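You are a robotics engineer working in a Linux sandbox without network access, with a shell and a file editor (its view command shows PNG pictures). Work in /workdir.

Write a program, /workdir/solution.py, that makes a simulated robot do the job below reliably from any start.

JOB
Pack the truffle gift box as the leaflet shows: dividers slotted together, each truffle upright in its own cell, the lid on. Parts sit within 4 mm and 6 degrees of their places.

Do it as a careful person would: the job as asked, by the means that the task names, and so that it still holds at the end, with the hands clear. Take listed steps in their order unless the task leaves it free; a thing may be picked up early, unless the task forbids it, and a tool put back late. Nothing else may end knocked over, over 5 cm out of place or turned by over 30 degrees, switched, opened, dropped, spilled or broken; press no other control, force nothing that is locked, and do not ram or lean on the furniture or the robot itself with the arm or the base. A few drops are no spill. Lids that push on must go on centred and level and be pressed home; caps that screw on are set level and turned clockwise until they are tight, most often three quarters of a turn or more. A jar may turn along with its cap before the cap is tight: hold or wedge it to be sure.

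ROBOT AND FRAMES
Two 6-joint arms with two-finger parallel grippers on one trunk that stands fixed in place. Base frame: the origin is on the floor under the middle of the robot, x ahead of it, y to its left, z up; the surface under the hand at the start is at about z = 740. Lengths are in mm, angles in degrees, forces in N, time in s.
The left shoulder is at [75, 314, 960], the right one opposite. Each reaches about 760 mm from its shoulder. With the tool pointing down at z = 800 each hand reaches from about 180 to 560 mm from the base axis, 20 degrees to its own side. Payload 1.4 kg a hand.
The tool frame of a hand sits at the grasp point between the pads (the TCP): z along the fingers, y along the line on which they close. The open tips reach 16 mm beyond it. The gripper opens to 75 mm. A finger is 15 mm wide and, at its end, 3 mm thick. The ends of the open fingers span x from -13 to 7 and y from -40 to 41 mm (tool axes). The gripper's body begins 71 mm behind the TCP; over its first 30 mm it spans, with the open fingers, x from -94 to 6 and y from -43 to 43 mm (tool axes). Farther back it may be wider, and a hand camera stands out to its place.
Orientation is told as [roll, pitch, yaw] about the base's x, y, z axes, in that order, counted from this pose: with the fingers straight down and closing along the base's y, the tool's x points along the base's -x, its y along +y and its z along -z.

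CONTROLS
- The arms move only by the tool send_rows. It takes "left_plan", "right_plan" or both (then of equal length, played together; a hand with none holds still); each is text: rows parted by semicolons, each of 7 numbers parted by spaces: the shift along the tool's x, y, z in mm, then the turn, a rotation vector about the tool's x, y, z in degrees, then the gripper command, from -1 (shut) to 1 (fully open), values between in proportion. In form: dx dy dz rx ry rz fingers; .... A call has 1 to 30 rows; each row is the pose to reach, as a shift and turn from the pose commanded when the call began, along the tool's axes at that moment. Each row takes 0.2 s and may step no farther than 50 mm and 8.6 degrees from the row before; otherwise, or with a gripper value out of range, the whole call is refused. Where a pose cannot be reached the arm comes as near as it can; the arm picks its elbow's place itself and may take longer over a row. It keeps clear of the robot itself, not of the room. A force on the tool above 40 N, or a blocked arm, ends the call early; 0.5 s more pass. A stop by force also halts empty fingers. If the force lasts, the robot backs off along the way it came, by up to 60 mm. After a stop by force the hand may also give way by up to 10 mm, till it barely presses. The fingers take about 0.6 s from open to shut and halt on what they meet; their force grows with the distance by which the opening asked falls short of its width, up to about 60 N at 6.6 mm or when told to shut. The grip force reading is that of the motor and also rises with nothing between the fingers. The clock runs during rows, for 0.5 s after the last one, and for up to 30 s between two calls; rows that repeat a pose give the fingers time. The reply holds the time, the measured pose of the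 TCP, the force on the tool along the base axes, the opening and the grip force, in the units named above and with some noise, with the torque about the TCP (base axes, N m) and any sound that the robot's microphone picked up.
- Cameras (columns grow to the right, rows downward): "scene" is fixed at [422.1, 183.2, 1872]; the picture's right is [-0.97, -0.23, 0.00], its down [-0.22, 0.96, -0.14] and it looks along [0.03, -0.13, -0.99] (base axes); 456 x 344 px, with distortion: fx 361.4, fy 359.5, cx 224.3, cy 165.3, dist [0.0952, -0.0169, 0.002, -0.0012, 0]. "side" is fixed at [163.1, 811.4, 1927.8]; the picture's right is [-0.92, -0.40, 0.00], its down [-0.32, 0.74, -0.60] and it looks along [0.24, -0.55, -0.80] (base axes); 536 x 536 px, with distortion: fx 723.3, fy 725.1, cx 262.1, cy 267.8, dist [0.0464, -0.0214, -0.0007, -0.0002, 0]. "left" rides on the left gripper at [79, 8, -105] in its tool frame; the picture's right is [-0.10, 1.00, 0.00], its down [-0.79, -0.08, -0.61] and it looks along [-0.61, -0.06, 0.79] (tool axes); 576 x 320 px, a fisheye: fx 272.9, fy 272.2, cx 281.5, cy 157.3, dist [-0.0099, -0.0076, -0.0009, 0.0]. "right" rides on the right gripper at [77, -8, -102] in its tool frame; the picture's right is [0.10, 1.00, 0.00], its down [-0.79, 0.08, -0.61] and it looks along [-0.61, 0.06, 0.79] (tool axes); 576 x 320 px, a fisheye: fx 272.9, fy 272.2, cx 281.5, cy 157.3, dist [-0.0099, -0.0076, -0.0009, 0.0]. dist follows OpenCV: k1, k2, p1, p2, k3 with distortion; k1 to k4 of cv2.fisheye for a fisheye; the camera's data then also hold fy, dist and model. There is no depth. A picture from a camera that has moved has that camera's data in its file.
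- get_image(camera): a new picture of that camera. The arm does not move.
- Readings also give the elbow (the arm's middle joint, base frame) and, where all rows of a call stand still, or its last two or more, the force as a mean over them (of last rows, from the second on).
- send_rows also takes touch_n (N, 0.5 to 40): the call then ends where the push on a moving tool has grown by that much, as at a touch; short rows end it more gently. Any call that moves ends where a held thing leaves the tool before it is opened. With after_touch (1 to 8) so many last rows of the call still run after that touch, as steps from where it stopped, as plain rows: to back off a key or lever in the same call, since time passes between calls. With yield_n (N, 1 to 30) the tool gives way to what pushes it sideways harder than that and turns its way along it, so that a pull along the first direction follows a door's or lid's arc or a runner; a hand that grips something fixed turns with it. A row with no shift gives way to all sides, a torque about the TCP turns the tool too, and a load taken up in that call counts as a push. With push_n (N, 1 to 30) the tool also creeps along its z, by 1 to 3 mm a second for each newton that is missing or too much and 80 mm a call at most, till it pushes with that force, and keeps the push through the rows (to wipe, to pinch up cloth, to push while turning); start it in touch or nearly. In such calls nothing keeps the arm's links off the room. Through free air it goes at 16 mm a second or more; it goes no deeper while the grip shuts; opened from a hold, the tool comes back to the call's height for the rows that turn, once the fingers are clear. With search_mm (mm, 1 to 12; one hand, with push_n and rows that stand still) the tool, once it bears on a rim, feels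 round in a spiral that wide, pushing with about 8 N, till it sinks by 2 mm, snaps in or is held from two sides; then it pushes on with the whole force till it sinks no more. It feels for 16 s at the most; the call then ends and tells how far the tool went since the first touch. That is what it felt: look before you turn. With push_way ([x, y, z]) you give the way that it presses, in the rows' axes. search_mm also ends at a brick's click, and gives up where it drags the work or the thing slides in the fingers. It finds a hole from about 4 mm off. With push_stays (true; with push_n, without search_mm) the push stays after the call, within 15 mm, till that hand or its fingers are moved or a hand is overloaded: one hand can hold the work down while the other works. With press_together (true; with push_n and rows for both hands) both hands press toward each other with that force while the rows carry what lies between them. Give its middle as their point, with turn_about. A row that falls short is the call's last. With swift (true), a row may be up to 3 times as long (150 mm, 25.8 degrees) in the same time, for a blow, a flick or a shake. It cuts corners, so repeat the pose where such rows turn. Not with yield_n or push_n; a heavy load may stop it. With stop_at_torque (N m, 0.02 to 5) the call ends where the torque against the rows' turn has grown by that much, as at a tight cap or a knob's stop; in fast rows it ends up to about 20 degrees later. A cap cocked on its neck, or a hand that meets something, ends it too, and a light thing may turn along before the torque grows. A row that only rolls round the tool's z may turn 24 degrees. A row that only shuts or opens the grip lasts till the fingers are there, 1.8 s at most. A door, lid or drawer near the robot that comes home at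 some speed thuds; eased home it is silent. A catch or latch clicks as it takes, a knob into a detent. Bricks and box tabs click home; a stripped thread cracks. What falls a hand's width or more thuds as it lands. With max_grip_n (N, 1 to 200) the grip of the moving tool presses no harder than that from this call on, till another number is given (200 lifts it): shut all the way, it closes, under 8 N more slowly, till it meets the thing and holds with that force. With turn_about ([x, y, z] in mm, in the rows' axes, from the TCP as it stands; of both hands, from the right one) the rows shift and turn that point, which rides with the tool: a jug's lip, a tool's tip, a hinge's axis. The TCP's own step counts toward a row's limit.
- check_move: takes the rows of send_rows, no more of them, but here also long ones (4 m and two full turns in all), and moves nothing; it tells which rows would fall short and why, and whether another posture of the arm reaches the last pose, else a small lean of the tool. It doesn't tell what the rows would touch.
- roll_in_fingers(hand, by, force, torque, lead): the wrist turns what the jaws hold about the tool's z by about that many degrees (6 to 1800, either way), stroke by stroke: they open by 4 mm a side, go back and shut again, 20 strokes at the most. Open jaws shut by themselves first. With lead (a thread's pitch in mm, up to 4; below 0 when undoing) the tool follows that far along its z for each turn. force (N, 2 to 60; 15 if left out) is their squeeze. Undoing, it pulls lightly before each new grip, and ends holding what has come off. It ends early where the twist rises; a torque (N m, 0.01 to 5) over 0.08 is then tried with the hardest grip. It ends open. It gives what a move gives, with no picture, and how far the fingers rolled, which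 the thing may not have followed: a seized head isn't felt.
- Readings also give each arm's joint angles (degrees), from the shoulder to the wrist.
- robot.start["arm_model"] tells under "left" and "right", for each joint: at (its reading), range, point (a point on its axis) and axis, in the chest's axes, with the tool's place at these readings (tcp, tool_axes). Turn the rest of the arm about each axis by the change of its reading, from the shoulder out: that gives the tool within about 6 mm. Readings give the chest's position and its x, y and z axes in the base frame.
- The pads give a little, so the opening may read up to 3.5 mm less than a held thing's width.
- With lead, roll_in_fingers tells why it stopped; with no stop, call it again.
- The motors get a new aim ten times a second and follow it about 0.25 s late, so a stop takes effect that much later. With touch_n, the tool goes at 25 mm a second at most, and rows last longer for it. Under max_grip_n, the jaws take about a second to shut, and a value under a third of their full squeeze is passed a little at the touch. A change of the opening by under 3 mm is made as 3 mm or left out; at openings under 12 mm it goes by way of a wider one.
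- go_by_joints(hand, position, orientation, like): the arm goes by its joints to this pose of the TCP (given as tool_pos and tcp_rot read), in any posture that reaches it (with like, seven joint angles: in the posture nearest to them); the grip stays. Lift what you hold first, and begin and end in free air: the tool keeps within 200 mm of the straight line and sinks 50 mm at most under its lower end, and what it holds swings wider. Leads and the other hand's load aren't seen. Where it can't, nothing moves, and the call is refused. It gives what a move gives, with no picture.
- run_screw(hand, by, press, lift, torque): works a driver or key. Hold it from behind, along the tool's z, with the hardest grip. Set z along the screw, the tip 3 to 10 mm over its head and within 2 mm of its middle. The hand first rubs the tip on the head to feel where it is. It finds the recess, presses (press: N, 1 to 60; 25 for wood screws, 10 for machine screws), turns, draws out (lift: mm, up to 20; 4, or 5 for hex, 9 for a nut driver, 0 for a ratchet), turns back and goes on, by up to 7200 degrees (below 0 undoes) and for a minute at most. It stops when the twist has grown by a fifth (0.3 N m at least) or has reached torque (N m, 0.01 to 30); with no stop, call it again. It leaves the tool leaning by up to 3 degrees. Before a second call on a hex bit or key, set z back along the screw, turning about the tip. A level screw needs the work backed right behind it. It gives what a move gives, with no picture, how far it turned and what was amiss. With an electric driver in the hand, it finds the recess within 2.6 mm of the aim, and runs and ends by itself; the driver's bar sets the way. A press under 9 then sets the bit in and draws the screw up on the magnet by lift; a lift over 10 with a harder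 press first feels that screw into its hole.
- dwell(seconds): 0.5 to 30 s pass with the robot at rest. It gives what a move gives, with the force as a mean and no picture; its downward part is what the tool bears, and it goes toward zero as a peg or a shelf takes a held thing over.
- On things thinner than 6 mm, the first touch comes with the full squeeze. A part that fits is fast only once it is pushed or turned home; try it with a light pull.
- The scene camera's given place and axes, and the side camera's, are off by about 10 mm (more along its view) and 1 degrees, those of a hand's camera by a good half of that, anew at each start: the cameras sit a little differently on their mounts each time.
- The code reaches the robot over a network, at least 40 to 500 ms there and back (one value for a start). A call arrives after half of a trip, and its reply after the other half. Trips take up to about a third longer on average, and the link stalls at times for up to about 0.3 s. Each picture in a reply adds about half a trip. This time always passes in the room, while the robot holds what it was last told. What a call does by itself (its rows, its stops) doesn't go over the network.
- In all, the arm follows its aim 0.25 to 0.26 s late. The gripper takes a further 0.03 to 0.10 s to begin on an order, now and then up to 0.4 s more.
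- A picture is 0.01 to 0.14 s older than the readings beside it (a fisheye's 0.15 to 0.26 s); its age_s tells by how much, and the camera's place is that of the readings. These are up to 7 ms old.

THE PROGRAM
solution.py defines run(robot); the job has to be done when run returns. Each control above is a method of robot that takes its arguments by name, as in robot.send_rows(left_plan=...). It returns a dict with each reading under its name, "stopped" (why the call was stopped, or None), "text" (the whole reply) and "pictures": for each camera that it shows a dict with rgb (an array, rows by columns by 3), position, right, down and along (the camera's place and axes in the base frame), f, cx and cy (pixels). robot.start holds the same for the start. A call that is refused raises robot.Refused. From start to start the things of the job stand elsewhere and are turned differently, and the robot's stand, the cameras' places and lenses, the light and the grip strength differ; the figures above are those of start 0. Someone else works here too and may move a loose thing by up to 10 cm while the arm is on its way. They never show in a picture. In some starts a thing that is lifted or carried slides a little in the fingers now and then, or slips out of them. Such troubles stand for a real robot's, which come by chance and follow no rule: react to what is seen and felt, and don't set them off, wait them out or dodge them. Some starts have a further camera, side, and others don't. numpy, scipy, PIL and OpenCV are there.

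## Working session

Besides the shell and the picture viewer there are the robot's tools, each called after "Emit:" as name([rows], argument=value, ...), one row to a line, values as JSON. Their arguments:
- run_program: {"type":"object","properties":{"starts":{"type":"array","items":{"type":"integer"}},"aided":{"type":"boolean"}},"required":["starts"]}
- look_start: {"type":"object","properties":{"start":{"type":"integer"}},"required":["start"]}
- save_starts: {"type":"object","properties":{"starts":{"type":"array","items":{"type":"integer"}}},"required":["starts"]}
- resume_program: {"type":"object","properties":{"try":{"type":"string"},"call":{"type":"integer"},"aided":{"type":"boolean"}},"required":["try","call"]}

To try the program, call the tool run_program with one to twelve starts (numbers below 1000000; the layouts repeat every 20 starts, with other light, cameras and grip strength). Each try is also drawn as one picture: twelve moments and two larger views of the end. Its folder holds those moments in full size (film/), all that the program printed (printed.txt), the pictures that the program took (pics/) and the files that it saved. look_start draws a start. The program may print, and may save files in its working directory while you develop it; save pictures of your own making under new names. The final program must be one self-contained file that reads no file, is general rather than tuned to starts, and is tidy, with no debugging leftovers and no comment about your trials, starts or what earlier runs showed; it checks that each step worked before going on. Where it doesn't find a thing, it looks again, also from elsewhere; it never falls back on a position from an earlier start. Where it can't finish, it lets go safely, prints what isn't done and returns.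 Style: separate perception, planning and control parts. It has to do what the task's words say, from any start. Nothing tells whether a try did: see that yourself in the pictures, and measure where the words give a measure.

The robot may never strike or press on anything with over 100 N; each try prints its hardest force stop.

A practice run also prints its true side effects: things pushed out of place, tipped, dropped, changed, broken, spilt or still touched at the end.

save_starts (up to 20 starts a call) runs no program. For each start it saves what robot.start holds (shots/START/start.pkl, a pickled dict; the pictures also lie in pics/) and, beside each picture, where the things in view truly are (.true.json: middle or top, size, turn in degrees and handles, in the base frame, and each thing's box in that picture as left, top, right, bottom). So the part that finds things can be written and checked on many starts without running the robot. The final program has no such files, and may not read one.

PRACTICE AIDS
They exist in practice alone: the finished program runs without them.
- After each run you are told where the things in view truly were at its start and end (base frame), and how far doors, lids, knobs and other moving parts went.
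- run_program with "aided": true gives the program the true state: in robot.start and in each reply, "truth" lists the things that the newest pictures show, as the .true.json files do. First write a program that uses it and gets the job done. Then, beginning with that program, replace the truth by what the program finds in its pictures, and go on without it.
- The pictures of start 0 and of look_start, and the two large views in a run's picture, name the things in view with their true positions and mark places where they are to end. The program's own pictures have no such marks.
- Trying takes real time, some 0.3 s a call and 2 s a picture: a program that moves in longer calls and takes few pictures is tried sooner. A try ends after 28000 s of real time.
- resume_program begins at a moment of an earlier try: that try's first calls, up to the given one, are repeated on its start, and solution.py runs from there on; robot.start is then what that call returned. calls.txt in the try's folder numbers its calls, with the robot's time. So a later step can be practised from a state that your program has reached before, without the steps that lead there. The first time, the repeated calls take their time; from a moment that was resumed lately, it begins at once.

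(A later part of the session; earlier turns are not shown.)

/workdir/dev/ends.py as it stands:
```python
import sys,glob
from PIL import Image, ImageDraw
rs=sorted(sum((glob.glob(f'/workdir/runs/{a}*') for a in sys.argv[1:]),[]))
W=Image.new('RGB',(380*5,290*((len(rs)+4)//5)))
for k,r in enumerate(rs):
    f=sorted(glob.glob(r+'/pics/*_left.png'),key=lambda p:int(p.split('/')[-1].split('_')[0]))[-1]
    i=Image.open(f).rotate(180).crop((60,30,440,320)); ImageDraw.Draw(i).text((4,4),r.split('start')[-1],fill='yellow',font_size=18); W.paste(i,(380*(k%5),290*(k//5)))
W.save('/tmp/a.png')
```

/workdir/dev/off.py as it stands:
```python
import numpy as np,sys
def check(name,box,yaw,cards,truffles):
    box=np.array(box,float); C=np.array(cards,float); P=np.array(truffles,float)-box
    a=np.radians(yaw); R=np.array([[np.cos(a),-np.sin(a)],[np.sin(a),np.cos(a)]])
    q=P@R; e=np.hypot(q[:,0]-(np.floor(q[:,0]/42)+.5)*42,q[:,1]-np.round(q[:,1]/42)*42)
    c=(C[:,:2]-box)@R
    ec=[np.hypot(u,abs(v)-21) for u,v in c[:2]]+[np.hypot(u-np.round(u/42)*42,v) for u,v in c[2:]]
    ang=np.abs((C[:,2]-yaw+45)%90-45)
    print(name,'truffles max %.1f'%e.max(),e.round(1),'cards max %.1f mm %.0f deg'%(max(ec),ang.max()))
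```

View /workdir/runs/080_start7002/film.png

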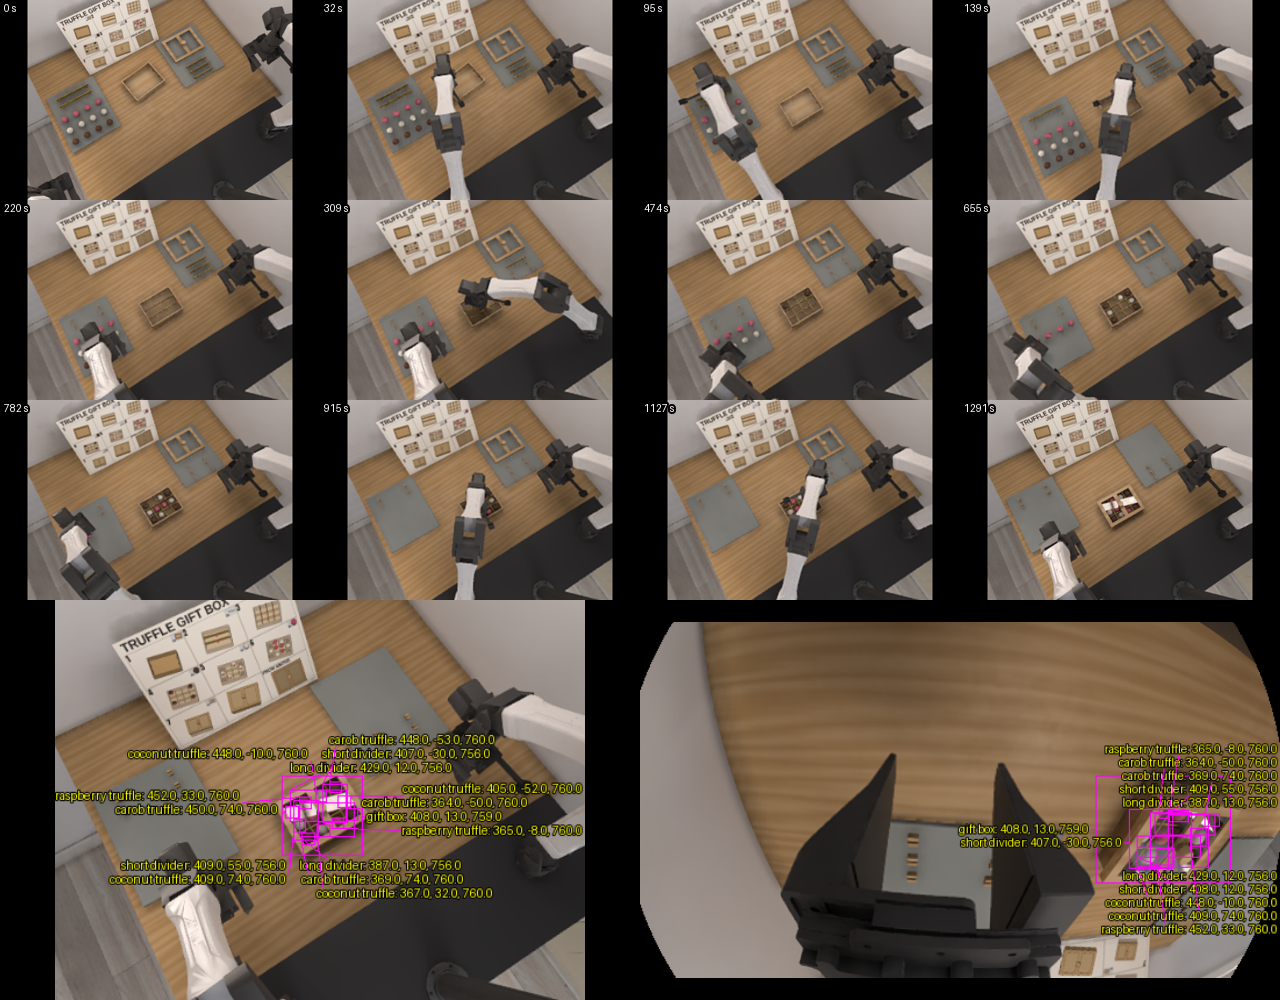

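Emit:
run_program(starts=[7010,7011,7012,7013,7014,7015,7016,7017,7018,7019])

```text
start 7010: the program ran to its end; ended at 1273 s after 744 calls; force stops 0; side effects: none; picture: runs/081_start7010/film.png
truly, at the start (base frame, mm): gift box middle [564.0, 57.0, 759.0], turned -99.0 degrees; long divider middle [658.0, 350.0, 759.0], turned -90.0 degrees; long divider middle [698.0, 350.0, 759.0], turned -90.0 degrees; short divider middle [448.0, -275.0, 759.0], turned -90.0 degrees; short divider middle [483.0, -275.0, 759.0], turned -90.0 degrees; short divider middle [518.0, -275.0, 759.0], turned -90.0 degrees; carob truffle middle [468.0, 437.0, 763.0], turned -90.0 degrees; carob truffle middle [468.0, 379.0, 763.0], turned -90.0 degrees; carob truffle middle [468.0, 321.0, 763.0], turned -90.0 degrees; carob truffle middle [468.0, 263.0, 763.0], turned -90.0 degrees; coconut truffle middle [528.0, 437.0, 763.0], turned -90.0 degrees; coconut truffle middle [528.0, 379.0, 763.0], turned -90.0 degrees; coconut truffle middle [528.0, 321.0, 763.0], turned -90.0 degrees; coconut truffle middle [528.0, 263.0, 763.0], turned -90.0 degrees; raspberry truffle middle [588.0, 437.0, 763.0], turned -90.0 degrees; raspberry truffle middle [588.0, 379.0, 763.0], turned -90.0 degrees
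truly, at the end (base frame, mm): gift box middle [409.0, 11.0, 759.0], turned -91.0 degrees; long divider middle [387.0, 12.0, 756.0], turned -91.0 degrees; long divider middle [430.0, 12.0, 756.0], turned -91.0 degrees; short divider middle [409.0, 11.0, 756.0], turned 179.0 degrees; short divider middle [409.0, 54.0, 756.0], turned 179.0 degrees; short divider middle [408.0, -31.0, 756.0], turned 179.0 degrees; carob truffle middle [365.0, -51.0, 760.0], turned -119.0 degrees; carob truffle middle [370.0, 74.0, 760.0], turned -111.0 degrees; carob truffle middle [450.0, -52.0, 760.0], turned -46.0 degrees; carob truffle middle [452.0, 75.0, 760.0], turned -120.0 degrees; coconut truffle middle [450.0, -10.0, 760.0], turned -115.0 degrees; coconut truffle middle [368.0, 34.0, 760.0], turned -107.0 degrees; coconut truffle middle [407.0, -49.0, 760.0], turned 173.0 degrees; coconut truffle middle [410.0, 74.0, 760.0], turned -176.0 degrees; raspberry truffle middle [450.0, 33.0, 760.0], turned -112.0 degrees; raspberry truffle middle [367.0, -9.0, 760.0], turned -105.0 degrees
Trouble (put the lid on): the lid didn't stay on

start 7011: the program ran to its end; ended at 898 s after 612 calls; force stops 0; side effects: none; picture: runs/081_start7011/film.png
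truly, at the start (base frame, mm): gift box middle [564.0, -16.0, 759.0], turned -63.0 degrees; long divider middle [658.0, 350.0, 759.0], turned -90.0 degrees; long divider middle [698.0, 350.0, 759.0], turned -90.0 degrees; short divider middle [448.0, -275.0, 759.0], turned -90.0 degrees; short divider middle [483.0, -275.0, 759.0], turned -90.0 degrees; short divider middle [518.0, -275.0, 759.0], turned -90.0 degrees; carob truffle middle [468.0, 437.0, 763.0], turned -90.0 degrees; carob truffle middle [468.0, 379.0, 763.0], turned -90.0 degrees; carob truffle middle [468.0, 321.0, 763.0], turned -90.0 degrees; carob truffle middle [468.0, 263.0, 763.0], turned -90.0 degrees; coconut truffle middle [528.0, 437.0, 763.0], turned -90.0 degrees; coconut truffle middle [528.0, 379.0, 763.0], turned -90.0 degrees; coconut truffle middle [528.0, 321.0, 763.0], turned -90.0 degrees; coconut truffle middle [528.0, 263.0, 763.0], turned -90.0 degrees; raspberry truffle middle [588.0, 437.0, 763.0], turned -90.0 degrees; raspberry truffle middle [588.0, 379.0, 763.0], turned -90.0 degrees
truly, at the end (base frame, mm): gift box middle [412.0, 18.0, 759.0], turned -88.0 degrees; long divider middle [433.0, 19.0, 756.0], turned -88.0 degrees; long divider middle [391.0, 18.0, 756.0], turned -88.0 degrees; short divider middle [412.0, 18.0, 756.0], turned -179.0 degrees; short divider middle [414.0, -24.0, 756.0], turned -179.0 degrees; short divider middle [410.0, 61.0, 756.0], turned -178.0 degrees; carob truffle middle [368.0, 80.0, 760.0], turned -115.0 degrees; carob truffle middle [371.0, -46.0, 760.0], turned -105.0 degrees; carob truffle middle [451.0, 84.0, 760.0], turned -93.0 degrees; carob truffle middle [458.0, -43.0, 760.0], turned -81.0 degrees; coconut truffle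 middle [370.0, 39.0, 760.0], turned -110.0 degrees; coconut truffle middle [454.0, 0.0, 760.0], turned -102.0 degrees; coconut truffle middle [409.0, 80.0, 760.0], turned 178.0 degrees; coconut truffle middle [414.0, -45.0, 760.0], turned -172.0 degrees; raspberry truffle middle [371.0, -4.0, 760.0], turned -107.0 degrees; raspberry truffle middle [453.0, 42.0, 760.0], turned -101.0 degrees

start 7012: the program ran to its end; ended at 994 s after 710 calls; force stops 0; side effects: none; picture: runs/081_start7012/film.png
truly, at the start (base frame, mm): gift box middle [570.0, 30.0, 759.0], turned -72.0 degrees; long divider middle [658.0, 350.0, 759.0], turned -90.0 degrees; long divider middle [698.0, 350.0, 759.0], turned -90.0 degrees; short divider middle [448.0, -275.0, 759.0], turned -90.0 degrees; short divider middle [483.0, -275.0, 759.0], turned -90.0 degrees; short divider middle [518.0, -275.0, 759.0], turned -90.0 degrees; carob truffle middle [468.0, 437.0, 763.0], turned -90.0 degrees; carob truffle middle [468.0, 379.0, 763.0], turned -90.0 degrees; carob truffle middle [468.0, 321.0, 763.0], turned -90.0 degrees; carob truffle middle [468.0, 263.0, 763.0], turned -90.0 degrees; coconut truffle middle [528.0, 437.0, 763.0], turned -90.0 degrees; coconut truffle middle [528.0, 379.0, 763.0], turned -90.0 degrees; coconut truffle middle [528.0, 321.0, 763.0], turned -90.0 degrees; coconut truffle middle [528.0, 263.0, 763.0], turned -90.0 degrees; raspberry truffle middle [588.0, 437.0, 763.0], turned -90.0 degrees; raspberry truffle middle [588.0, 379.0, 763.0], turned -90.0 degrees
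truly, at the end (base frame, mm): gift box middle [408.0, 19.0, 759.0], turned -88.0 degrees; long divider middle [429.0, 20.0, 756.0], turned -88.0 degrees; long divider middle [387.0, 18.0, 756.0], turned -88.0 degrees; short divider middle [408.0, 19.0, 756.0], turned -178.0 degrees; short divider middle [410.0, -24.0, 756.0], turned -177.0 degrees; short divider middle [406.0, 61.0, 756.0], turned -176.0 degrees; carob truffle middle [365.0, 80.0, 760.0], turned -118.0 degrees; carob truffle middle [369.0, -46.0, 760.0], turned -106.0 degrees; carob truffle middle [447.0, 83.0, 760.0], turned -95.0 degrees; carob truffle middle [453.0, -42.0, 760.0], turned -82.0 degrees; coconut truffle middle [365.0, 36.0, 760.0], turned -112.0 degrees; coconut truffle middle [450.0, 0.0, 760.0], turned -103.0 degrees; coconut truffle middle [407.0, 80.0, 760.0], turned 176.0 degrees; coconut truffle middle [411.0, -46.0, 760.0], turned -173.0 degrees; raspberry truffle middle [368.0, -3.0, 760.0], turned -109.0 degrees; raspberry truffle middle [448.0, 43.0, 760.0], turned -102.0 degrees

start 7013: the program ran to its end; ended at 944 s after 622 calls; force stops 0; side effects: none; picture: runs/081_start7013/film.png
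truly, at the start (base frame, mm): gift box middle [558.0, 17.0, 759.0], turned -55.0 degrees; long divider middle [658.0, 350.0, 759.0], turned -90.0 degrees; long divider middle [698.0, 350.0, 759.0], turned -90.0 degrees; short divider middle [448.0, -275.0, 759.0], turned -90.0 degrees; short divider middle [483.0, -275.0, 759.0], turned -90.0 degrees; short divider middle [518.0, -275.0, 759.0], turned -90.0 degrees; carob truffle middle [468.0, 437.0, 763.0], turned -90.0 degrees; carob truffle middle [468.0, 379.0, 763.0], turned -90.0 degrees; carob truffle middle [468.0, 321.0, 763.0], turned -90.0 degrees; carob truffle middle [468.0, 263.0, 763.0], turned -90.0 degrees; coconut truffle middle [528.0, 437.0, 763.0], turned -90.0 degrees; coconut truffle middle [528.0, 379.0, 763.0], turned -90.0 degrees; coconut truffle middle [528.0, 321.0, 763.0], turned -90.0 degrees; coconut truffle middle [528.0, 263.0, 763.0], turned -90.0 degrees; raspberry truffle middle [588.0, 437.0, 763.0], turned -90.0 degrees; raspberry truffle middle [588.0, 379.0, 763.0], turned -90.0 degrees
truly, at the end (base frame, mm): gift box middle [410.0, 20.0, 759.0], turned -88.0 degrees; long divider middle [431.0, 21.0, 756.0], turned -88.0 degrees; long divider middle [389.0, 20.0, 756.0], turned -88.0 degrees; short divider middle [410.0, 20.0, 756.0], turned -178.0 degrees; short divider middle [412.0, -22.0, 756.0], turned -178.0 degrees; short divider middle [409.0, 63.0, 756.0], turned -177.0 degrees; carob truffle middle [367.0, 83.0, 760.0], turned -116.0 degrees; carob truffle middle [370.0, -44.0, 760.0], turned -103.0 degrees; carob truffle middle [450.0, 86.0, 760.0], turned -93.0 degrees; carob truffle middle [455.0, -41.0, 760.0], turned -81.0 degrees; coconut truffle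 middle [369.0, 39.0, 760.0], turned -110.0 degrees; coconut truffle middle [451.0, 1.0, 760.0], turned -102.0 degrees; coconut truffle middle [407.0, 82.0, 760.0], turned 178.0 degrees; coconut truffle middle [413.0, -43.0, 760.0], turned -172.0 degrees; raspberry truffle middle [369.0, -1.0, 760.0], turned -106.0 degrees; raspberry truffle middle [451.0, 44.0, 760.0], turned -100.0 degrees

start 7014: the program ran to its end; ended at 943 s after 644 calls; force stops 0; side effects: none; picture: runs/081_start7014/film.png
truly, at the start (base frame, mm): gift box middle [556.0, 30.0, 759.0], turned -98.0 degrees; long divider middle [658.0, 350.0, 759.0], turned -90.0 degrees; long divider middle [698.0, 350.0, 759.0], turned -90.0 degrees; short divider middle [448.0, -275.0, 759.0], turned -90.0 degrees; short divider middle [483.0, -275.0, 759.0], turned -90.0 degrees; short divider middle [518.0, -275.0, 759.0], turned -90.0 degrees; carob truffle middle [468.0, 437.0, 763.0], turned -90.0 degrees; carob truffle middle [468.0, 379.0, 763.0], turned -90.0 degrees; carob truffle middle [468.0, 321.0, 763.0], turned -90.0 degrees; carob truffle middle [468.0, 263.0, 763.0], turned -90.0 degrees; coconut truffle middle [528.0, 437.0, 763.0], turned -90.0 degrees; coconut truffle middle [528.0, 379.0, 763.0], turned -90.0 degrees; coconut truffle middle [528.0, 321.0, 763.0], turned -90.0 degrees; coconut truffle middle [528.0, 263.0, 763.0], turned -90.0 degrees; raspberry truffle middle [588.0, 437.0, 763.0], turned -90.0 degrees; raspberry truffle middle [588.0, 379.0, 763.0], turned -90.0 degrees
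truly, at the end (base frame, mm): gift box middle [409.0, 14.0, 759.0], turned -88.0 degrees; long divider middle [388.0, 14.0, 756.0], turned -88.0 degrees; long divider middle [430.0, 15.0, 756.0], turned -88.0 degrees; short divider middle [409.0, 15.0, 756.0], turned -179.0 degrees; short divider middle [407.0, 57.0, 756.0], turned -178.0 degrees; short divider middle [410.0, -28.0, 756.0], turned -178.0 degrees; carob truffle middle [452.0, -48.0, 760.0], turned -117.0 degrees; carob truffle middle [449.0, 79.0, 760.0], turned -105.0 degrees; carob truffle middle [371.0, -50.0, 760.0], turned -96.0 degrees; carob truffle middle [367.0, 76.0, 760.0], turned -85.0 degrees; coconut truffle middle [452.0, -5.0, 760.0], turned -112.0 degrees; coconut truffle middle [367.0, 34.0, 760.0], turned -103.0 degrees; coconut truffle middle [411.0, -48.0, 760.0], turned 175.0 degrees; coconut truffle middle [407.0, 76.0, 760.0], turned -174.0 degrees; raspberry truffle middle [450.0, 37.0, 760.0], turned -109.0 degrees; raspberry truffle middle [369.0, -7.0, 760.0], turned -102.0 degrees

start 7015: the program ran to its end; ended at 1152 s after 637 calls; force stops 0; side effects: none; picture: runs/081_start7015/film.png
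truly, at the start (base frame, mm): gift box middle [576.0, 33.0, 759.0], turned -86.0 degrees; long divider middle [658.0, 350.0, 759.0], turned -90.0 degrees; long divider middle [698.0, 350.0, 759.0], turned -90.0 degrees; short divider middle [448.0, -275.0, 759.0], turned -90.0 degrees; short divider middle [483.0, -275.0, 759.0], turned -90.0 degrees; short divider middle [518.0, -275.0, 759.0], turned -90.0 degrees; carob truffle middle [468.0, 437.0, 763.0], turned -90.0 degrees; carob truffle middle [468.0, 379.0, 763.0], turned -90.0 degrees; carob truffle middle [468.0, 321.0, 763.0], turned -90.0 degrees; carob truffle middle [468.0, 263.0, 763.0], turned -90.0 degrees; coconut truffle middle [528.0, 437.0, 763.0], turned -90.0 degrees; coconut truffle middle [528.0, 379.0, 763.0], turned -90.0 degrees; coconut truffle middle [528.0, 321.0, 763.0], turned -90.0 degrees; coconut truffle middle [528.0, 263.0, 763.0], turned -90.0 degrees; raspberry truffle middle [588.0, 437.0, 763.0], turned -90.0 degrees; raspberry truffle middle [588.0, 379.0, 763.0], turned -90.0 degrees
truly, at the end (base frame, mm): gift box middle [412.0, 15.0, 759.0], turned -87.0 degrees; long divider middle [433.0, 16.0, 756.0], turned -87.0 degrees; long divider middle [391.0, 14.0, 756.0], turned -87.0 degrees; short divider middle [412.0, 15.0, 756.0], turned -177.0 degrees; short divider middle [414.0, -28.0, 756.0], turned -178.0 degrees; short divider middle [410.0, 57.0, 756.0], turned -177.0 degrees; carob truffle middle [367.0, 76.0, 760.0], turned -116.0 degrees; carob truffle middle [374.0, -50.0, 760.0], turned -105.0 degrees; carob truffle middle [451.0, 80.0, 760.0], turned -93.0 degrees; carob truffle middle [457.0, -45.0, 760.0], turned -81.0 degrees; coconut truffle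 middle [368.0, 33.0, 760.0], turned -110.0 degrees; coconut truffle middle [455.0, -4.0, 760.0], turned -102.0 degrees; coconut truffle middle [408.0, 77.0, 760.0], turned 178.0 degrees; coconut truffle middle [416.0, -48.0, 760.0], turned -172.0 degrees; raspberry truffle middle [371.0, -8.0, 760.0], turned -107.0 degrees; raspberry truffle middle [453.0, 38.0, 760.0], turned -100.0 degrees

start 7016: the program ran to its end; ended at 995 s after 644 calls; force stops 0; side effects: none; picture: runs/081_start7016/film.png
truly, at the start (base frame, mm): gift box middle [552.0, -4.0, 759.0], turned -70.0 degrees; long divider middle [658.0, 350.0, 759.0], turned -90.0 degrees; long divider middle [698.0, 350.0, 759.0], turned -90.0 degrees; short divider middle [448.0, -275.0, 759.0], turned -90.0 degrees; short divider middle [483.0, -275.0, 759.0], turned -90.0 degrees; short divider middle [518.0, -275.0, 759.0], turned -90.0 degrees; carob truffle middle [468.0, 437.0, 763.0], turned -90.0 degrees; carob truffle middle [468.0, 379.0, 763.0], turned -90.0 degrees; carob truffle middle [468.0, 321.0, 763.0], turned -90.0 degrees; carob truffle middle [468.0, 263.0, 763.0], turned -90.0 degrees; coconut truffle middle [528.0, 437.0, 763.0], turned -90.0 degrees; coconut truffle middle [528.0, 379.0, 763.0], turned -90.0 degrees; coconut truffle middle [528.0, 321.0, 763.0], turned -90.0 degrees; coconut truffle middle [528.0, 263.0, 763.0], turned -90.0 degrees; raspberry truffle middle [588.0, 437.0, 763.0], turned -90.0 degrees; raspberry truffle middle [588.0, 379.0, 763.0], turned -90.0 degrees
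truly, at the end (base frame, mm): gift box middle [412.0, 17.0, 759.0], turned -87.0 degrees; long divider middle [433.0, 19.0, 756.0], turned -87.0 degrees; long divider middle [391.0, 16.0, 756.0], turned -87.0 degrees; short divider middle [412.0, 17.0, 756.0], turned -178.0 degrees; short divider middle [414.0, -25.0, 756.0], turned -176.0 degrees; short divider middle [410.0, 59.0, 756.0], turned -177.0 degrees; carob truffle middle [367.0, 78.0, 760.0], turned -116.0 degrees; carob truffle middle [375.0, -48.0, 760.0], turned -103.0 degrees; carob truffle middle [449.0, 83.0, 760.0], turned -92.0 degrees; carob truffle middle [456.0, -45.0, 760.0], turned -81.0 degrees; coconut truffle middle [370.0, 37.0, 760.0], turned -110.0 degrees; coconut truffle middle [456.0, -1.0, 760.0], turned -102.0 degrees; coconut truffle middle [409.0, 80.0, 760.0], turned 178.0 degrees; coconut truffle middle [416.0, -48.0, 760.0], turned -171.0 degrees; raspberry truffle middle [371.0, -4.0, 760.0], turned -106.0 degrees; raspberry truffle middle [453.0, 41.0, 760.0], turned -100.0 degrees

start 7017: the program ran to its end; ended at 1136 s after 638 calls; force stops 0; side effects: none; picture: runs/081_start7017/film.png
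truly, at the start (base frame, mm): gift box middle [552.0, -11.0, 759.0], turned -89.0 degrees; long divider middle [658.0, 350.0, 759.0], turned -90.0 degrees; long divider middle [698.0, 350.0, 759.0], turned -90.0 degrees; short divider middle [448.0, -275.0, 759.0], turned -90.0 degrees; short divider middle [483.0, -275.0, 759.0], turned -90.0 degrees; short divider middle [518.0, -275.0, 759.0], turned -90.0 degrees; carob truffle middle [468.0, 437.0, 763.0], turned -90.0 degrees; carob truffle middle [468.0, 379.0, 763.0], turned -90.0 degrees; carob truffle middle [468.0, 321.0, 763.0], turned -90.0 degrees; carob truffle middle [468.0, 263.0, 763.0], turned -90.0 degrees; coconut truffle middle [528.0, 437.0, 763.0], turned -90.0 degrees; coconut truffle middle [528.0, 379.0, 763.0], turned -90.0 degrees; coconut truffle middle [528.0, 321.0, 763.0], turned -90.0 degrees; coconut truffle middle [528.0, 263.0, 763.0], turned -90.0 degrees; raspberry truffle middle [588.0, 437.0, 763.0], turned -90.0 degrees; raspberry truffle middle [588.0, 379.0, 763.0], turned -90.0 degrees
truly, at the end (base frame, mm): gift box middle [410.0, 14.0, 759.0], turned -90.0 degrees; long divider middle [431.0, 15.0, 756.0], turned -90.0 degrees; long divider middle [389.0, 14.0, 756.0], turned -90.0 degrees; short divider middle [410.0, 14.0, 756.0], turned -180.0 degrees; short divider middle [411.0, -29.0, 756.0], turned -179.0 degrees; short divider middle [410.0, 57.0, 756.0], turned -179.0 degrees; carob truffle middle [369.0, 79.0, 760.0], turned -121.0 degrees; carob truffle middle [371.0, -49.0, 760.0], turned -108.0 degrees; carob truffle middle [451.0, 78.0, 760.0], turned -98.0 degrees; carob truffle middle [452.0, -47.0, 760.0], turned -86.0 degrees; coconut truffle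 middle [367.0, 35.0, 760.0], turned -115.0 degrees; coconut truffle middle [454.0, -6.0, 760.0], turned -106.0 degrees; coconut truffle middle [410.0, 76.0, 760.0], turned 173.0 degrees; coconut truffle middle [411.0, -48.0, 760.0], turned -172.0 degrees; raspberry truffle middle [369.0, -7.0, 760.0], turned -112.0 degrees; raspberry truffle middle [452.0, 36.0, 760.0], turned -104.0 degrees
Trouble (put the lid on): the right arm was stopped: stopped in row 5 (right hand): the held thing left the tool; the commanded pose is now the measured one

start 7018: the program ran to its end; ended at 887 s after 626 calls; force stops 0; side effects: none; picture: runs/081_start7018/film.png
truly, at the start (base frame, mm): gift box middle [548.0, 24.0, 759.0], turned -110.0 degrees; long divider middle [654.0, 345.0, 759.0], turned -91.0 degrees; long divider middle [694.0, 344.0, 759.0], turned -91.0 degrees; short divider middle [448.0, -275.0, 759.0], turned -90.0 degrees; short divider middle [483.0, -275.0, 759.0], turned -90.0 degrees; short divider middle [518.0, -275.0, 759.0], turned -90.0 degrees; carob truffle middle [466.0, 436.0, 763.0], turned -91.0 degrees; carob truffle middle [465.0, 378.0, 763.0], turned -91.0 degrees; carob truffle middle [464.0, 320.0, 763.0], turned -91.0 degrees; carob truffle middle [462.0, 262.0, 763.0], turned -91.0 degrees; coconut truffle middle [526.0, 435.0, 763.0], turned -91.0 degrees; coconut truffle middle [525.0, 377.0, 763.0], turned -91.0 degrees; coconut truffle middle [524.0, 319.0, 763.0], turned -91.0 degrees; coconut truffle middle [522.0, 261.0, 763.0], turned -91.0 degrees; raspberry truffle middle [586.0, 433.0, 763.0], turned -91.0 degrees; raspberry truffle middle [585.0, 375.0, 763.0], turned -91.0 degrees
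truly, at the end (base frame, mm): gift box middle [399.0, 19.0, 759.0], turned -91.0 degrees; long divider middle [378.0, 20.0, 756.0], turned -91.0 degrees; long divider middle [420.0, 19.0, 756.0], turned -91.0 degrees; short divider middle [399.0, 19.0, 756.0], turned 178.0 degrees; short divider middle [400.0, 61.0, 756.0], turned 179.0 degrees; short divider middle [397.0, -23.0, 756.0], turned 180.0 degrees; carob truffle middle [439.0, -45.0, 760.0], turned -121.0 degrees; carob truffle middle [442.0, 82.0, 760.0], turned -111.0 degrees; carob truffle middle [355.0, -43.0, 760.0], turned -99.0 degrees; carob truffle middle [360.0, 82.0, 760.0], turned -87.0 degrees; coconut truffle middle [438.0, -3.0, 760.0], turned -116.0 degrees; coconut truffle middle [359.0, 41.0, 760.0], turned -107.0 degrees; coconut truffle middle [397.0, -42.0, 760.0], turned 172.0 degrees; coconut truffle middle [401.0, 81.0, 760.0], turned -178.0 degrees; raspberry truffle middle [441.0, 39.0, 760.0], turned -113.0 degrees; raspberry truffle middle [357.0, -1.0, 760.0], turned -105.0 degrees

start 7019: the program ran to its end; ended at 985 s after 659 calls; force stops 0; side effects: none; picture: runs/081_start7019/film.png
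truly, at the start (base frame, mm): gift box middle [556.0, 1.0, 759.0], turned -103.0 degrees; long divider middle [656.0, 344.0, 759.0], turned -90.0 degrees; long divider middle [696.0, 345.0, 759.0], turned -90.0 degrees; short divider middle [448.0, -275.0, 759.0], turned -90.0 degrees; short divider middle [483.0, -275.0, 759.0], turned -90.0 degrees; short divider middle [518.0, -275.0, 759.0], turned -90.0 degrees; carob truffle middle [466.0, 430.0, 763.0], turned -90.0 degrees; carob truffle middle [466.0, 372.0, 763.0], turned -90.0 degrees; carob truffle middle [467.0, 314.0, 763.0], turned -90.0 degrees; carob truffle middle [467.0, 256.0, 763.0], turned -90.0 degrees; coconut truffle middle [526.0, 430.0, 763.0], turned -90.0 degrees; coconut truffle middle [526.0, 372.0, 763.0], turned -90.0 degrees; coconut truffle middle [527.0, 314.0, 763.0], turned -90.0 degrees; coconut truffle middle [527.0, 256.0, 763.0], turned -90.0 degrees; raspberry truffle middle [586.0, 431.0, 763.0], turned -90.0 degrees; raspberry truffle middle [586.0, 373.0, 763.0], turned -90.0 degrees
truly, at the end (base frame, mm): gift box middle [408.0, 22.0, 759.0], turned -89.0 degrees; long divider middle [387.0, 23.0, 756.0], turned -89.0 degrees; long divider middle [429.0, 23.0, 756.0], turned -89.0 degrees; short divider middle [408.0, 22.0, 756.0], turned 180.0 degrees; short divider middle [408.0, 65.0, 756.0], turned -179.0 degrees; short divider middle [408.0, -20.0, 756.0], turned -178.0 degrees; carob truffle middle [451.0, -41.0, 760.0], turned -116.0 degrees; carob truffle middle [450.0, 86.0, 760.0], turned -106.0 degrees; carob truffle middle [369.0, -41.0, 760.0], turned -92.0 degrees; carob truffle middle [366.0, 84.0, 760.0], turned -82.0 degrees; coconut truffle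 middle [450.0, 3.0, 760.0], turned -111.0 degrees; coconut truffle middle [366.0, 44.0, 760.0], turned -104.0 degrees; coconut truffle middle [408.0, -40.0, 760.0], turned 177.0 degrees; coconut truffle middle [408.0, 85.0, 760.0], turned -172.0 degrees; raspberry truffle middle [450.0, 45.0, 760.0], turned -108.0 degrees; raspberry truffle middle [367.0, 2.0, 760.0], turned -102.0 degrees
```

```bash
cd /workdir && python dev/ends.py 081; python - <<'EOF'
import sys; sys.path.insert(0,'/workdir/dev')
from off import check
check(7010,(409,11),-91,[(387,12,-91),(430,12,-91),(409,11,179),(409,54,179),(408,-31,179)],[(365,-51),(370,74),(450,-52),(452,75),(450,-10),(368,34),(407,-49),(410,74),(450,33),(367,-9)])
check(7011,(412,18),-88,[(433,19,-88),(391,18,-88),(412,18,-179),(414,-24,-179),(410,61,-178)],[(368,80),(371,-46),(451,84),(458,-43),(370,39),(454,0),(409,80),(414,-45),(371,-4),(453,42)])
check(7012,(408,19),-88,[(429,20,-88),(387,18,-88),(408,19,-178),(410,-24,-177),(406,61,-176)],[(365,80),(369,-46),(447,83),(453,-42),(365,36),(450,0),(407,80),(411,-46),(368,-3),(448,43)])
check(7013,(410,20),-88,[(431,21,-88),(389,20,-88),(410,20,-178),(412,-22,-178),(409,63,-177)],[(367,83),(370,-44),(450,86),(455,-41),(369,39),(451,1),(407,82),(413,-43),(369,-1),(451,44)])
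check(7014,(409,14),-88,[(388,14,-88),(430,15,-88),(409,15,-179),(407,57,-178),(410,-28,-178)],[(452,-48),(449,79),(371,-50),(367,76),(452,-5),(367,34),(411,-48),(407,76),(450,37),(369,-7)])
check(7015,(412,15),-87,[(433,16,-87),(391,14,-87),(412,15,-177),(414,-28,-178),(410,57,-177)],[(367,76),(374,-50),(451,80),(457,-45),(368,33),(455,-4),(408,77),(416,-48),(371,-8),(453,38)])
check(7016,(412,17),-87,[(433,19,-87),(391,16,-87),(412,17,-178),(414,-25,-176),(410,59,-177)],[(367,78),(375,-48),(449,83),(456,-45),(370,37),(456,-1),(409,80),(416,-48),(371,-4),(453,41)])
check(7017,(410,14),-90,[(431,15,-90),(389,14,-90),(410,14,-180),(411,-29,-179),(410,57,-179)],[(369,79),(371,-49),(451,78),(452,-47),(367,35),(454,-6),(410,76),(411,-48),(369,-7),(452,36)])
check(7018,(399,19),-91,[(378,20,-91),(420,19,-91),(399,19,178),(400,61,179),(397,-23,180)],[(439,-45),(442,82),(355,-43),(360,82),(438,-3),(359,41),(397,-42),(401,81),(441,39),(357,-1)])
check(7019,(408,22),-89,[(387,23,-89),(429,23,-89),(408,22,180),(408,65,-179),(408,-20,-178)],[(451,-41),(450,86),(369,-41),(366,84),(450,3),(366,44),(408,-40),(408,85),(450,45),(367,2)])
EOF
```

```text
7010 truffles max 3.1 [0.9 2.  0.7 1.7 1.  1.4 3.1 0.1 2.2 0.4] cards max 1.4 mm 0 deg
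7011 truffles max 1.9 [0.5 1.3 1.8 1.9 1.6 1.7 1.3 0.2 0.5 1.6] cards max 1.2 mm 1 deg
7012 truffles max 2.5 [1.3 1.  0.9 1.  2.5 0.9 2.3 2.2 1.3 2. ] cards max 1.2 mm 2 deg
7013 truffles max 1.9 [1.9 0.5 1.6 1.  1.8 1.8 1.3 0.8 1.5 1.6] cards max 1.1 mm 1 deg
7014 truffles max 2.2 [1.3 0.6 1.8 2.2 0.6 0.9 1.  1.  0.6 1.9] cards max 1.2 mm 1 deg
7015 truffles max 1.2 [0.4 0.7 0.4 0.8 1.2 0.2 1.2 0.7 0.2 0.2] cards max 1.1 mm 1 deg
7016 truffles max 2.2 [0.4 1.6 1.9 1.8 1.6 1.2 0.3 2.2 2.2 0.8] cards max 0.9 mm 1 deg
7017 truffles max 3.0 [2.2 3.  1.4 2.  1.  2.2 1.  1.4 1.  1. ] cards max 1.4 mm 1 deg
7018 truffles max 2.6 [0.9 0.7 0.9 2.  2.6 1.6 2.2 1.3 0.4 0.4] cards max 1.3 mm 1 deg
7019 truffles max 2.0 [0.7 1.1 2.  1.1 1.3 1.8 1.5 1.1 1.3 1.8] cards max 1.4 mm 1 deg
```

View /tmp/a.png

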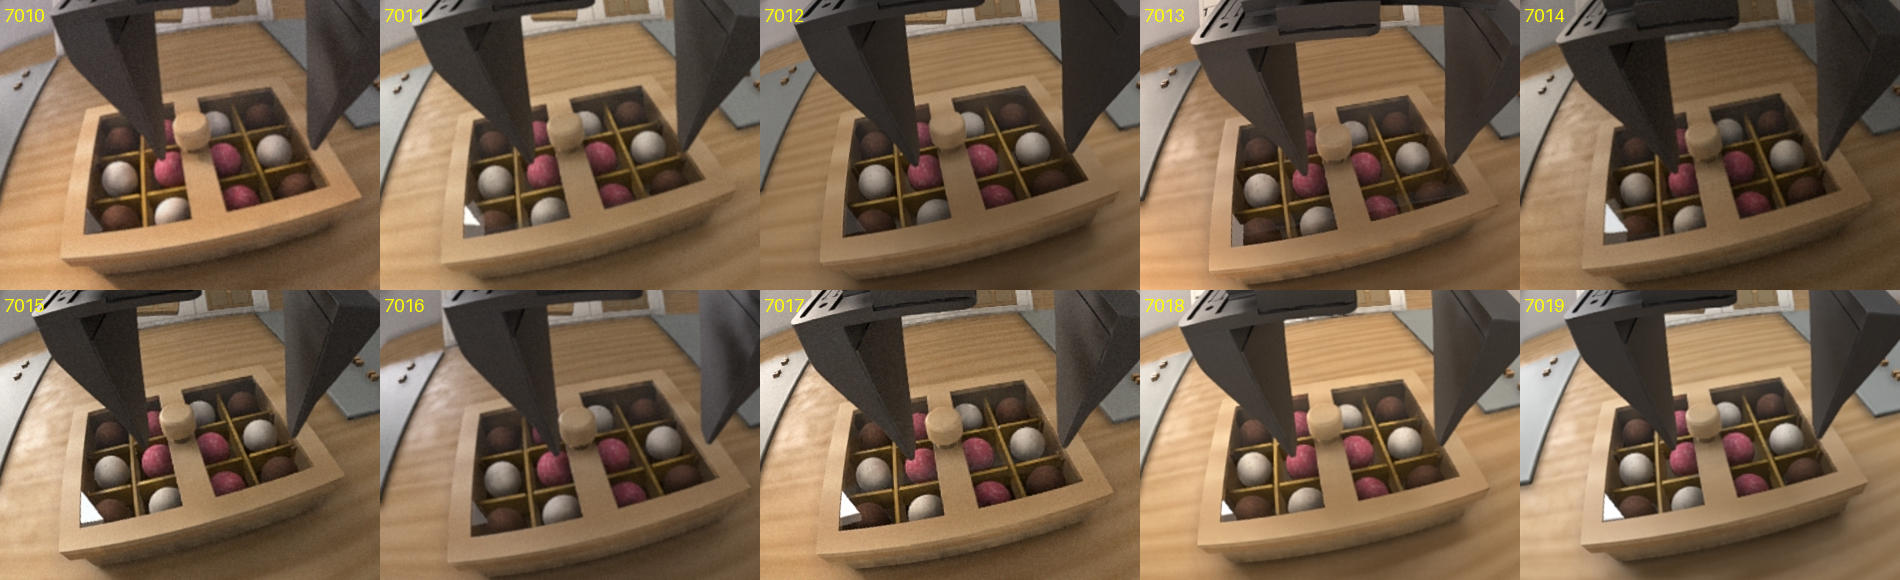

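```bash
cd /workdir && cat dev/bycall.py; grep -n "get_image" runs/081_start7010/calls.txt | tail -42 | awk '{printf "%s ", $1}' | cut -c1-600; ls runs/081_start7010/pics | tail -32 | tr '\n' ' '
```

```text
"""bycall.py RUN n n n ... -> /tmp/a.png : the first picture at or after each call"""
exec(open('/workdir/dev/lib.py').read())
L=load_log(sys.argv[1]); ims=[]
for n in map(int,sys.argv[2:]):
    e=next(e for e in L if e['n']>=n and e['cam']!='scene' and e['cam']!='side')
    im=cv2.resize(e['pic']['rgb'][::-1,::-1,::-1][20:300,120:460],None,fx=1.4,fy=1.4,interpolation=cv2.INTER_CUBIC)
    cv2.putText(im,'%d %.1f/%.1f'%(e['n'],e['read'][e['cam']+'_gripper_width'],e['read'][e['cam']+'_grip_force']),(4,20),0,.7,(0,255,255),2); ims.append(im)
sheet(ims,4)
621:621 623:623 625:625 627:627 629:629 635:635 637:637 639:639 645:645 648:648 650:650 655:655 657:657 662:662 664:664 666:666 668:668 671:671 673:673 675:675 677:677 679:679 684:684 686:686 688:688 692:692 693:693 696:696 698:698 704:704 709:709 711:711 716:716 721:721 723:723 725:725 727:727 732:732 735:735 737:737 739:739 741:741 
748_left.json 748_left.png 751_right.json 751_right.png 753_right.json 753_right.png 760_right.json 760_right.png 765_left.json 765_left.png 767_left.json 767_left.png 772_left.json 772_left.png 777_left.json 777_left.png 779_left.json 779_left.png 781_left.json 781_left.png 783_left.json 783_left.png 788_left.json 788_left.png 791_scene.json 791_scene.png 793_left.json 793_left.png 795_left.json 795_left.png 797_left.json 797_left.png 
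```

View /workdir/runs/081_start7010/film.png

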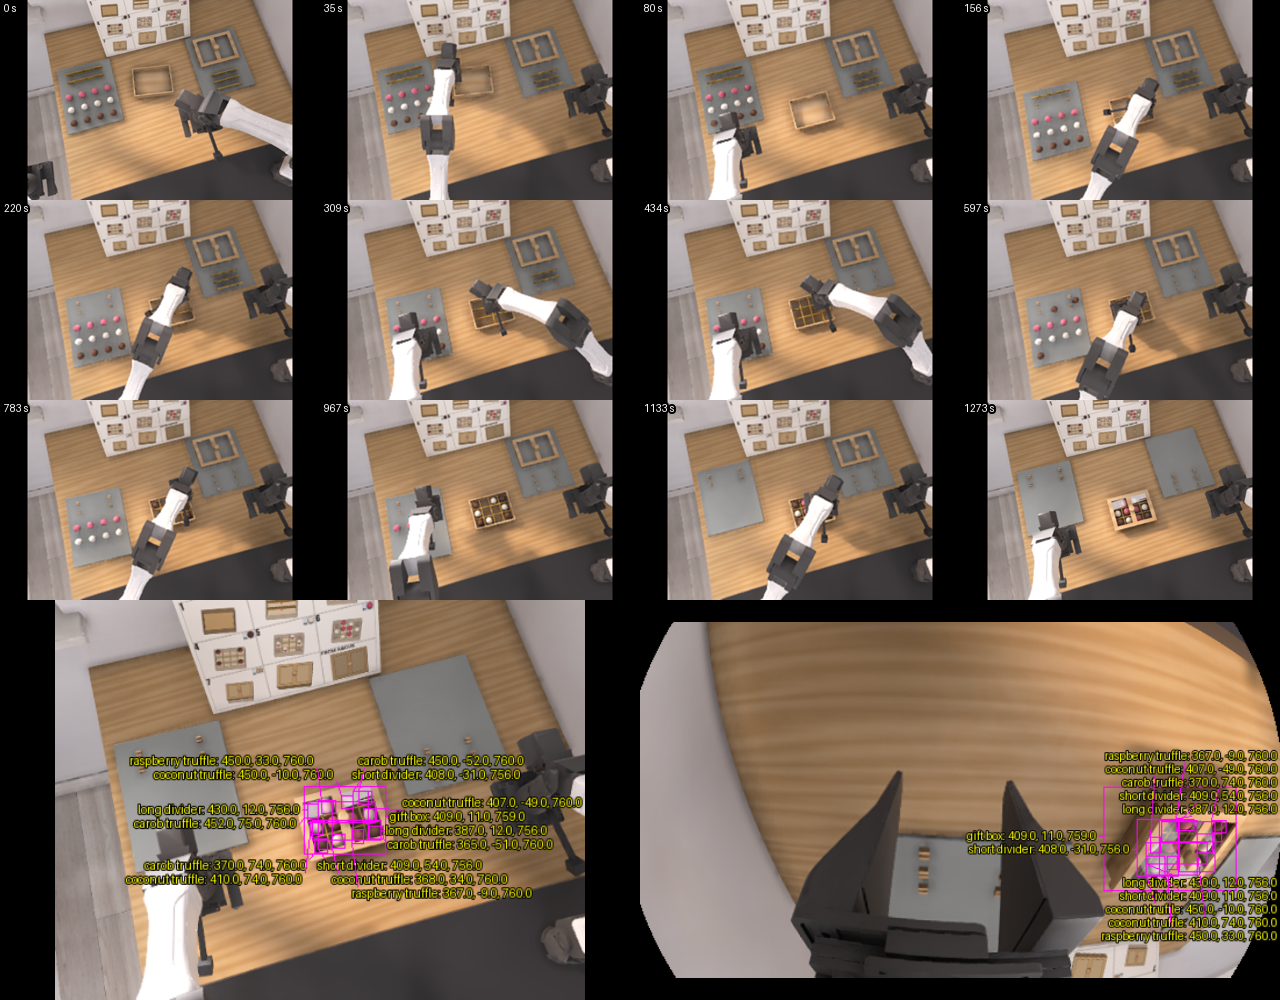

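```bash
cd /workdir && python - <<'EOF'
import cv2,glob,numpy as np
fs=['runs/081_start7010/pics/%s_left.png'%n for n in (783,788,793)]
for r in ('081_start7011','081_start7017','080_start7002'):
    fs.append(sorted(glob.glob('runs/%s/pics/*_left.png'%r),key=lambda f:int(f.split('/')[-1].split('_')[0]))[-3])
ims=[]
for f in fs:
    im=cv2.resize(cv2.imread(f)[::-1,::-1][60:260,340:576],None,fx=2.6,fy=2.6,interpolation=cv2.INTER_CUBIC)
    cv2.putText(im,f.split('start')[1].replace('/pics/',' '),(4,20),0,.7,(0,255,255),2); ims.append(im)
cv2.imwrite('/tmp/a.png',np.vstack([np.hstack(ims[:3]),np.hstack(ims[3:])]))
EOF
```

```text
(no output)
```

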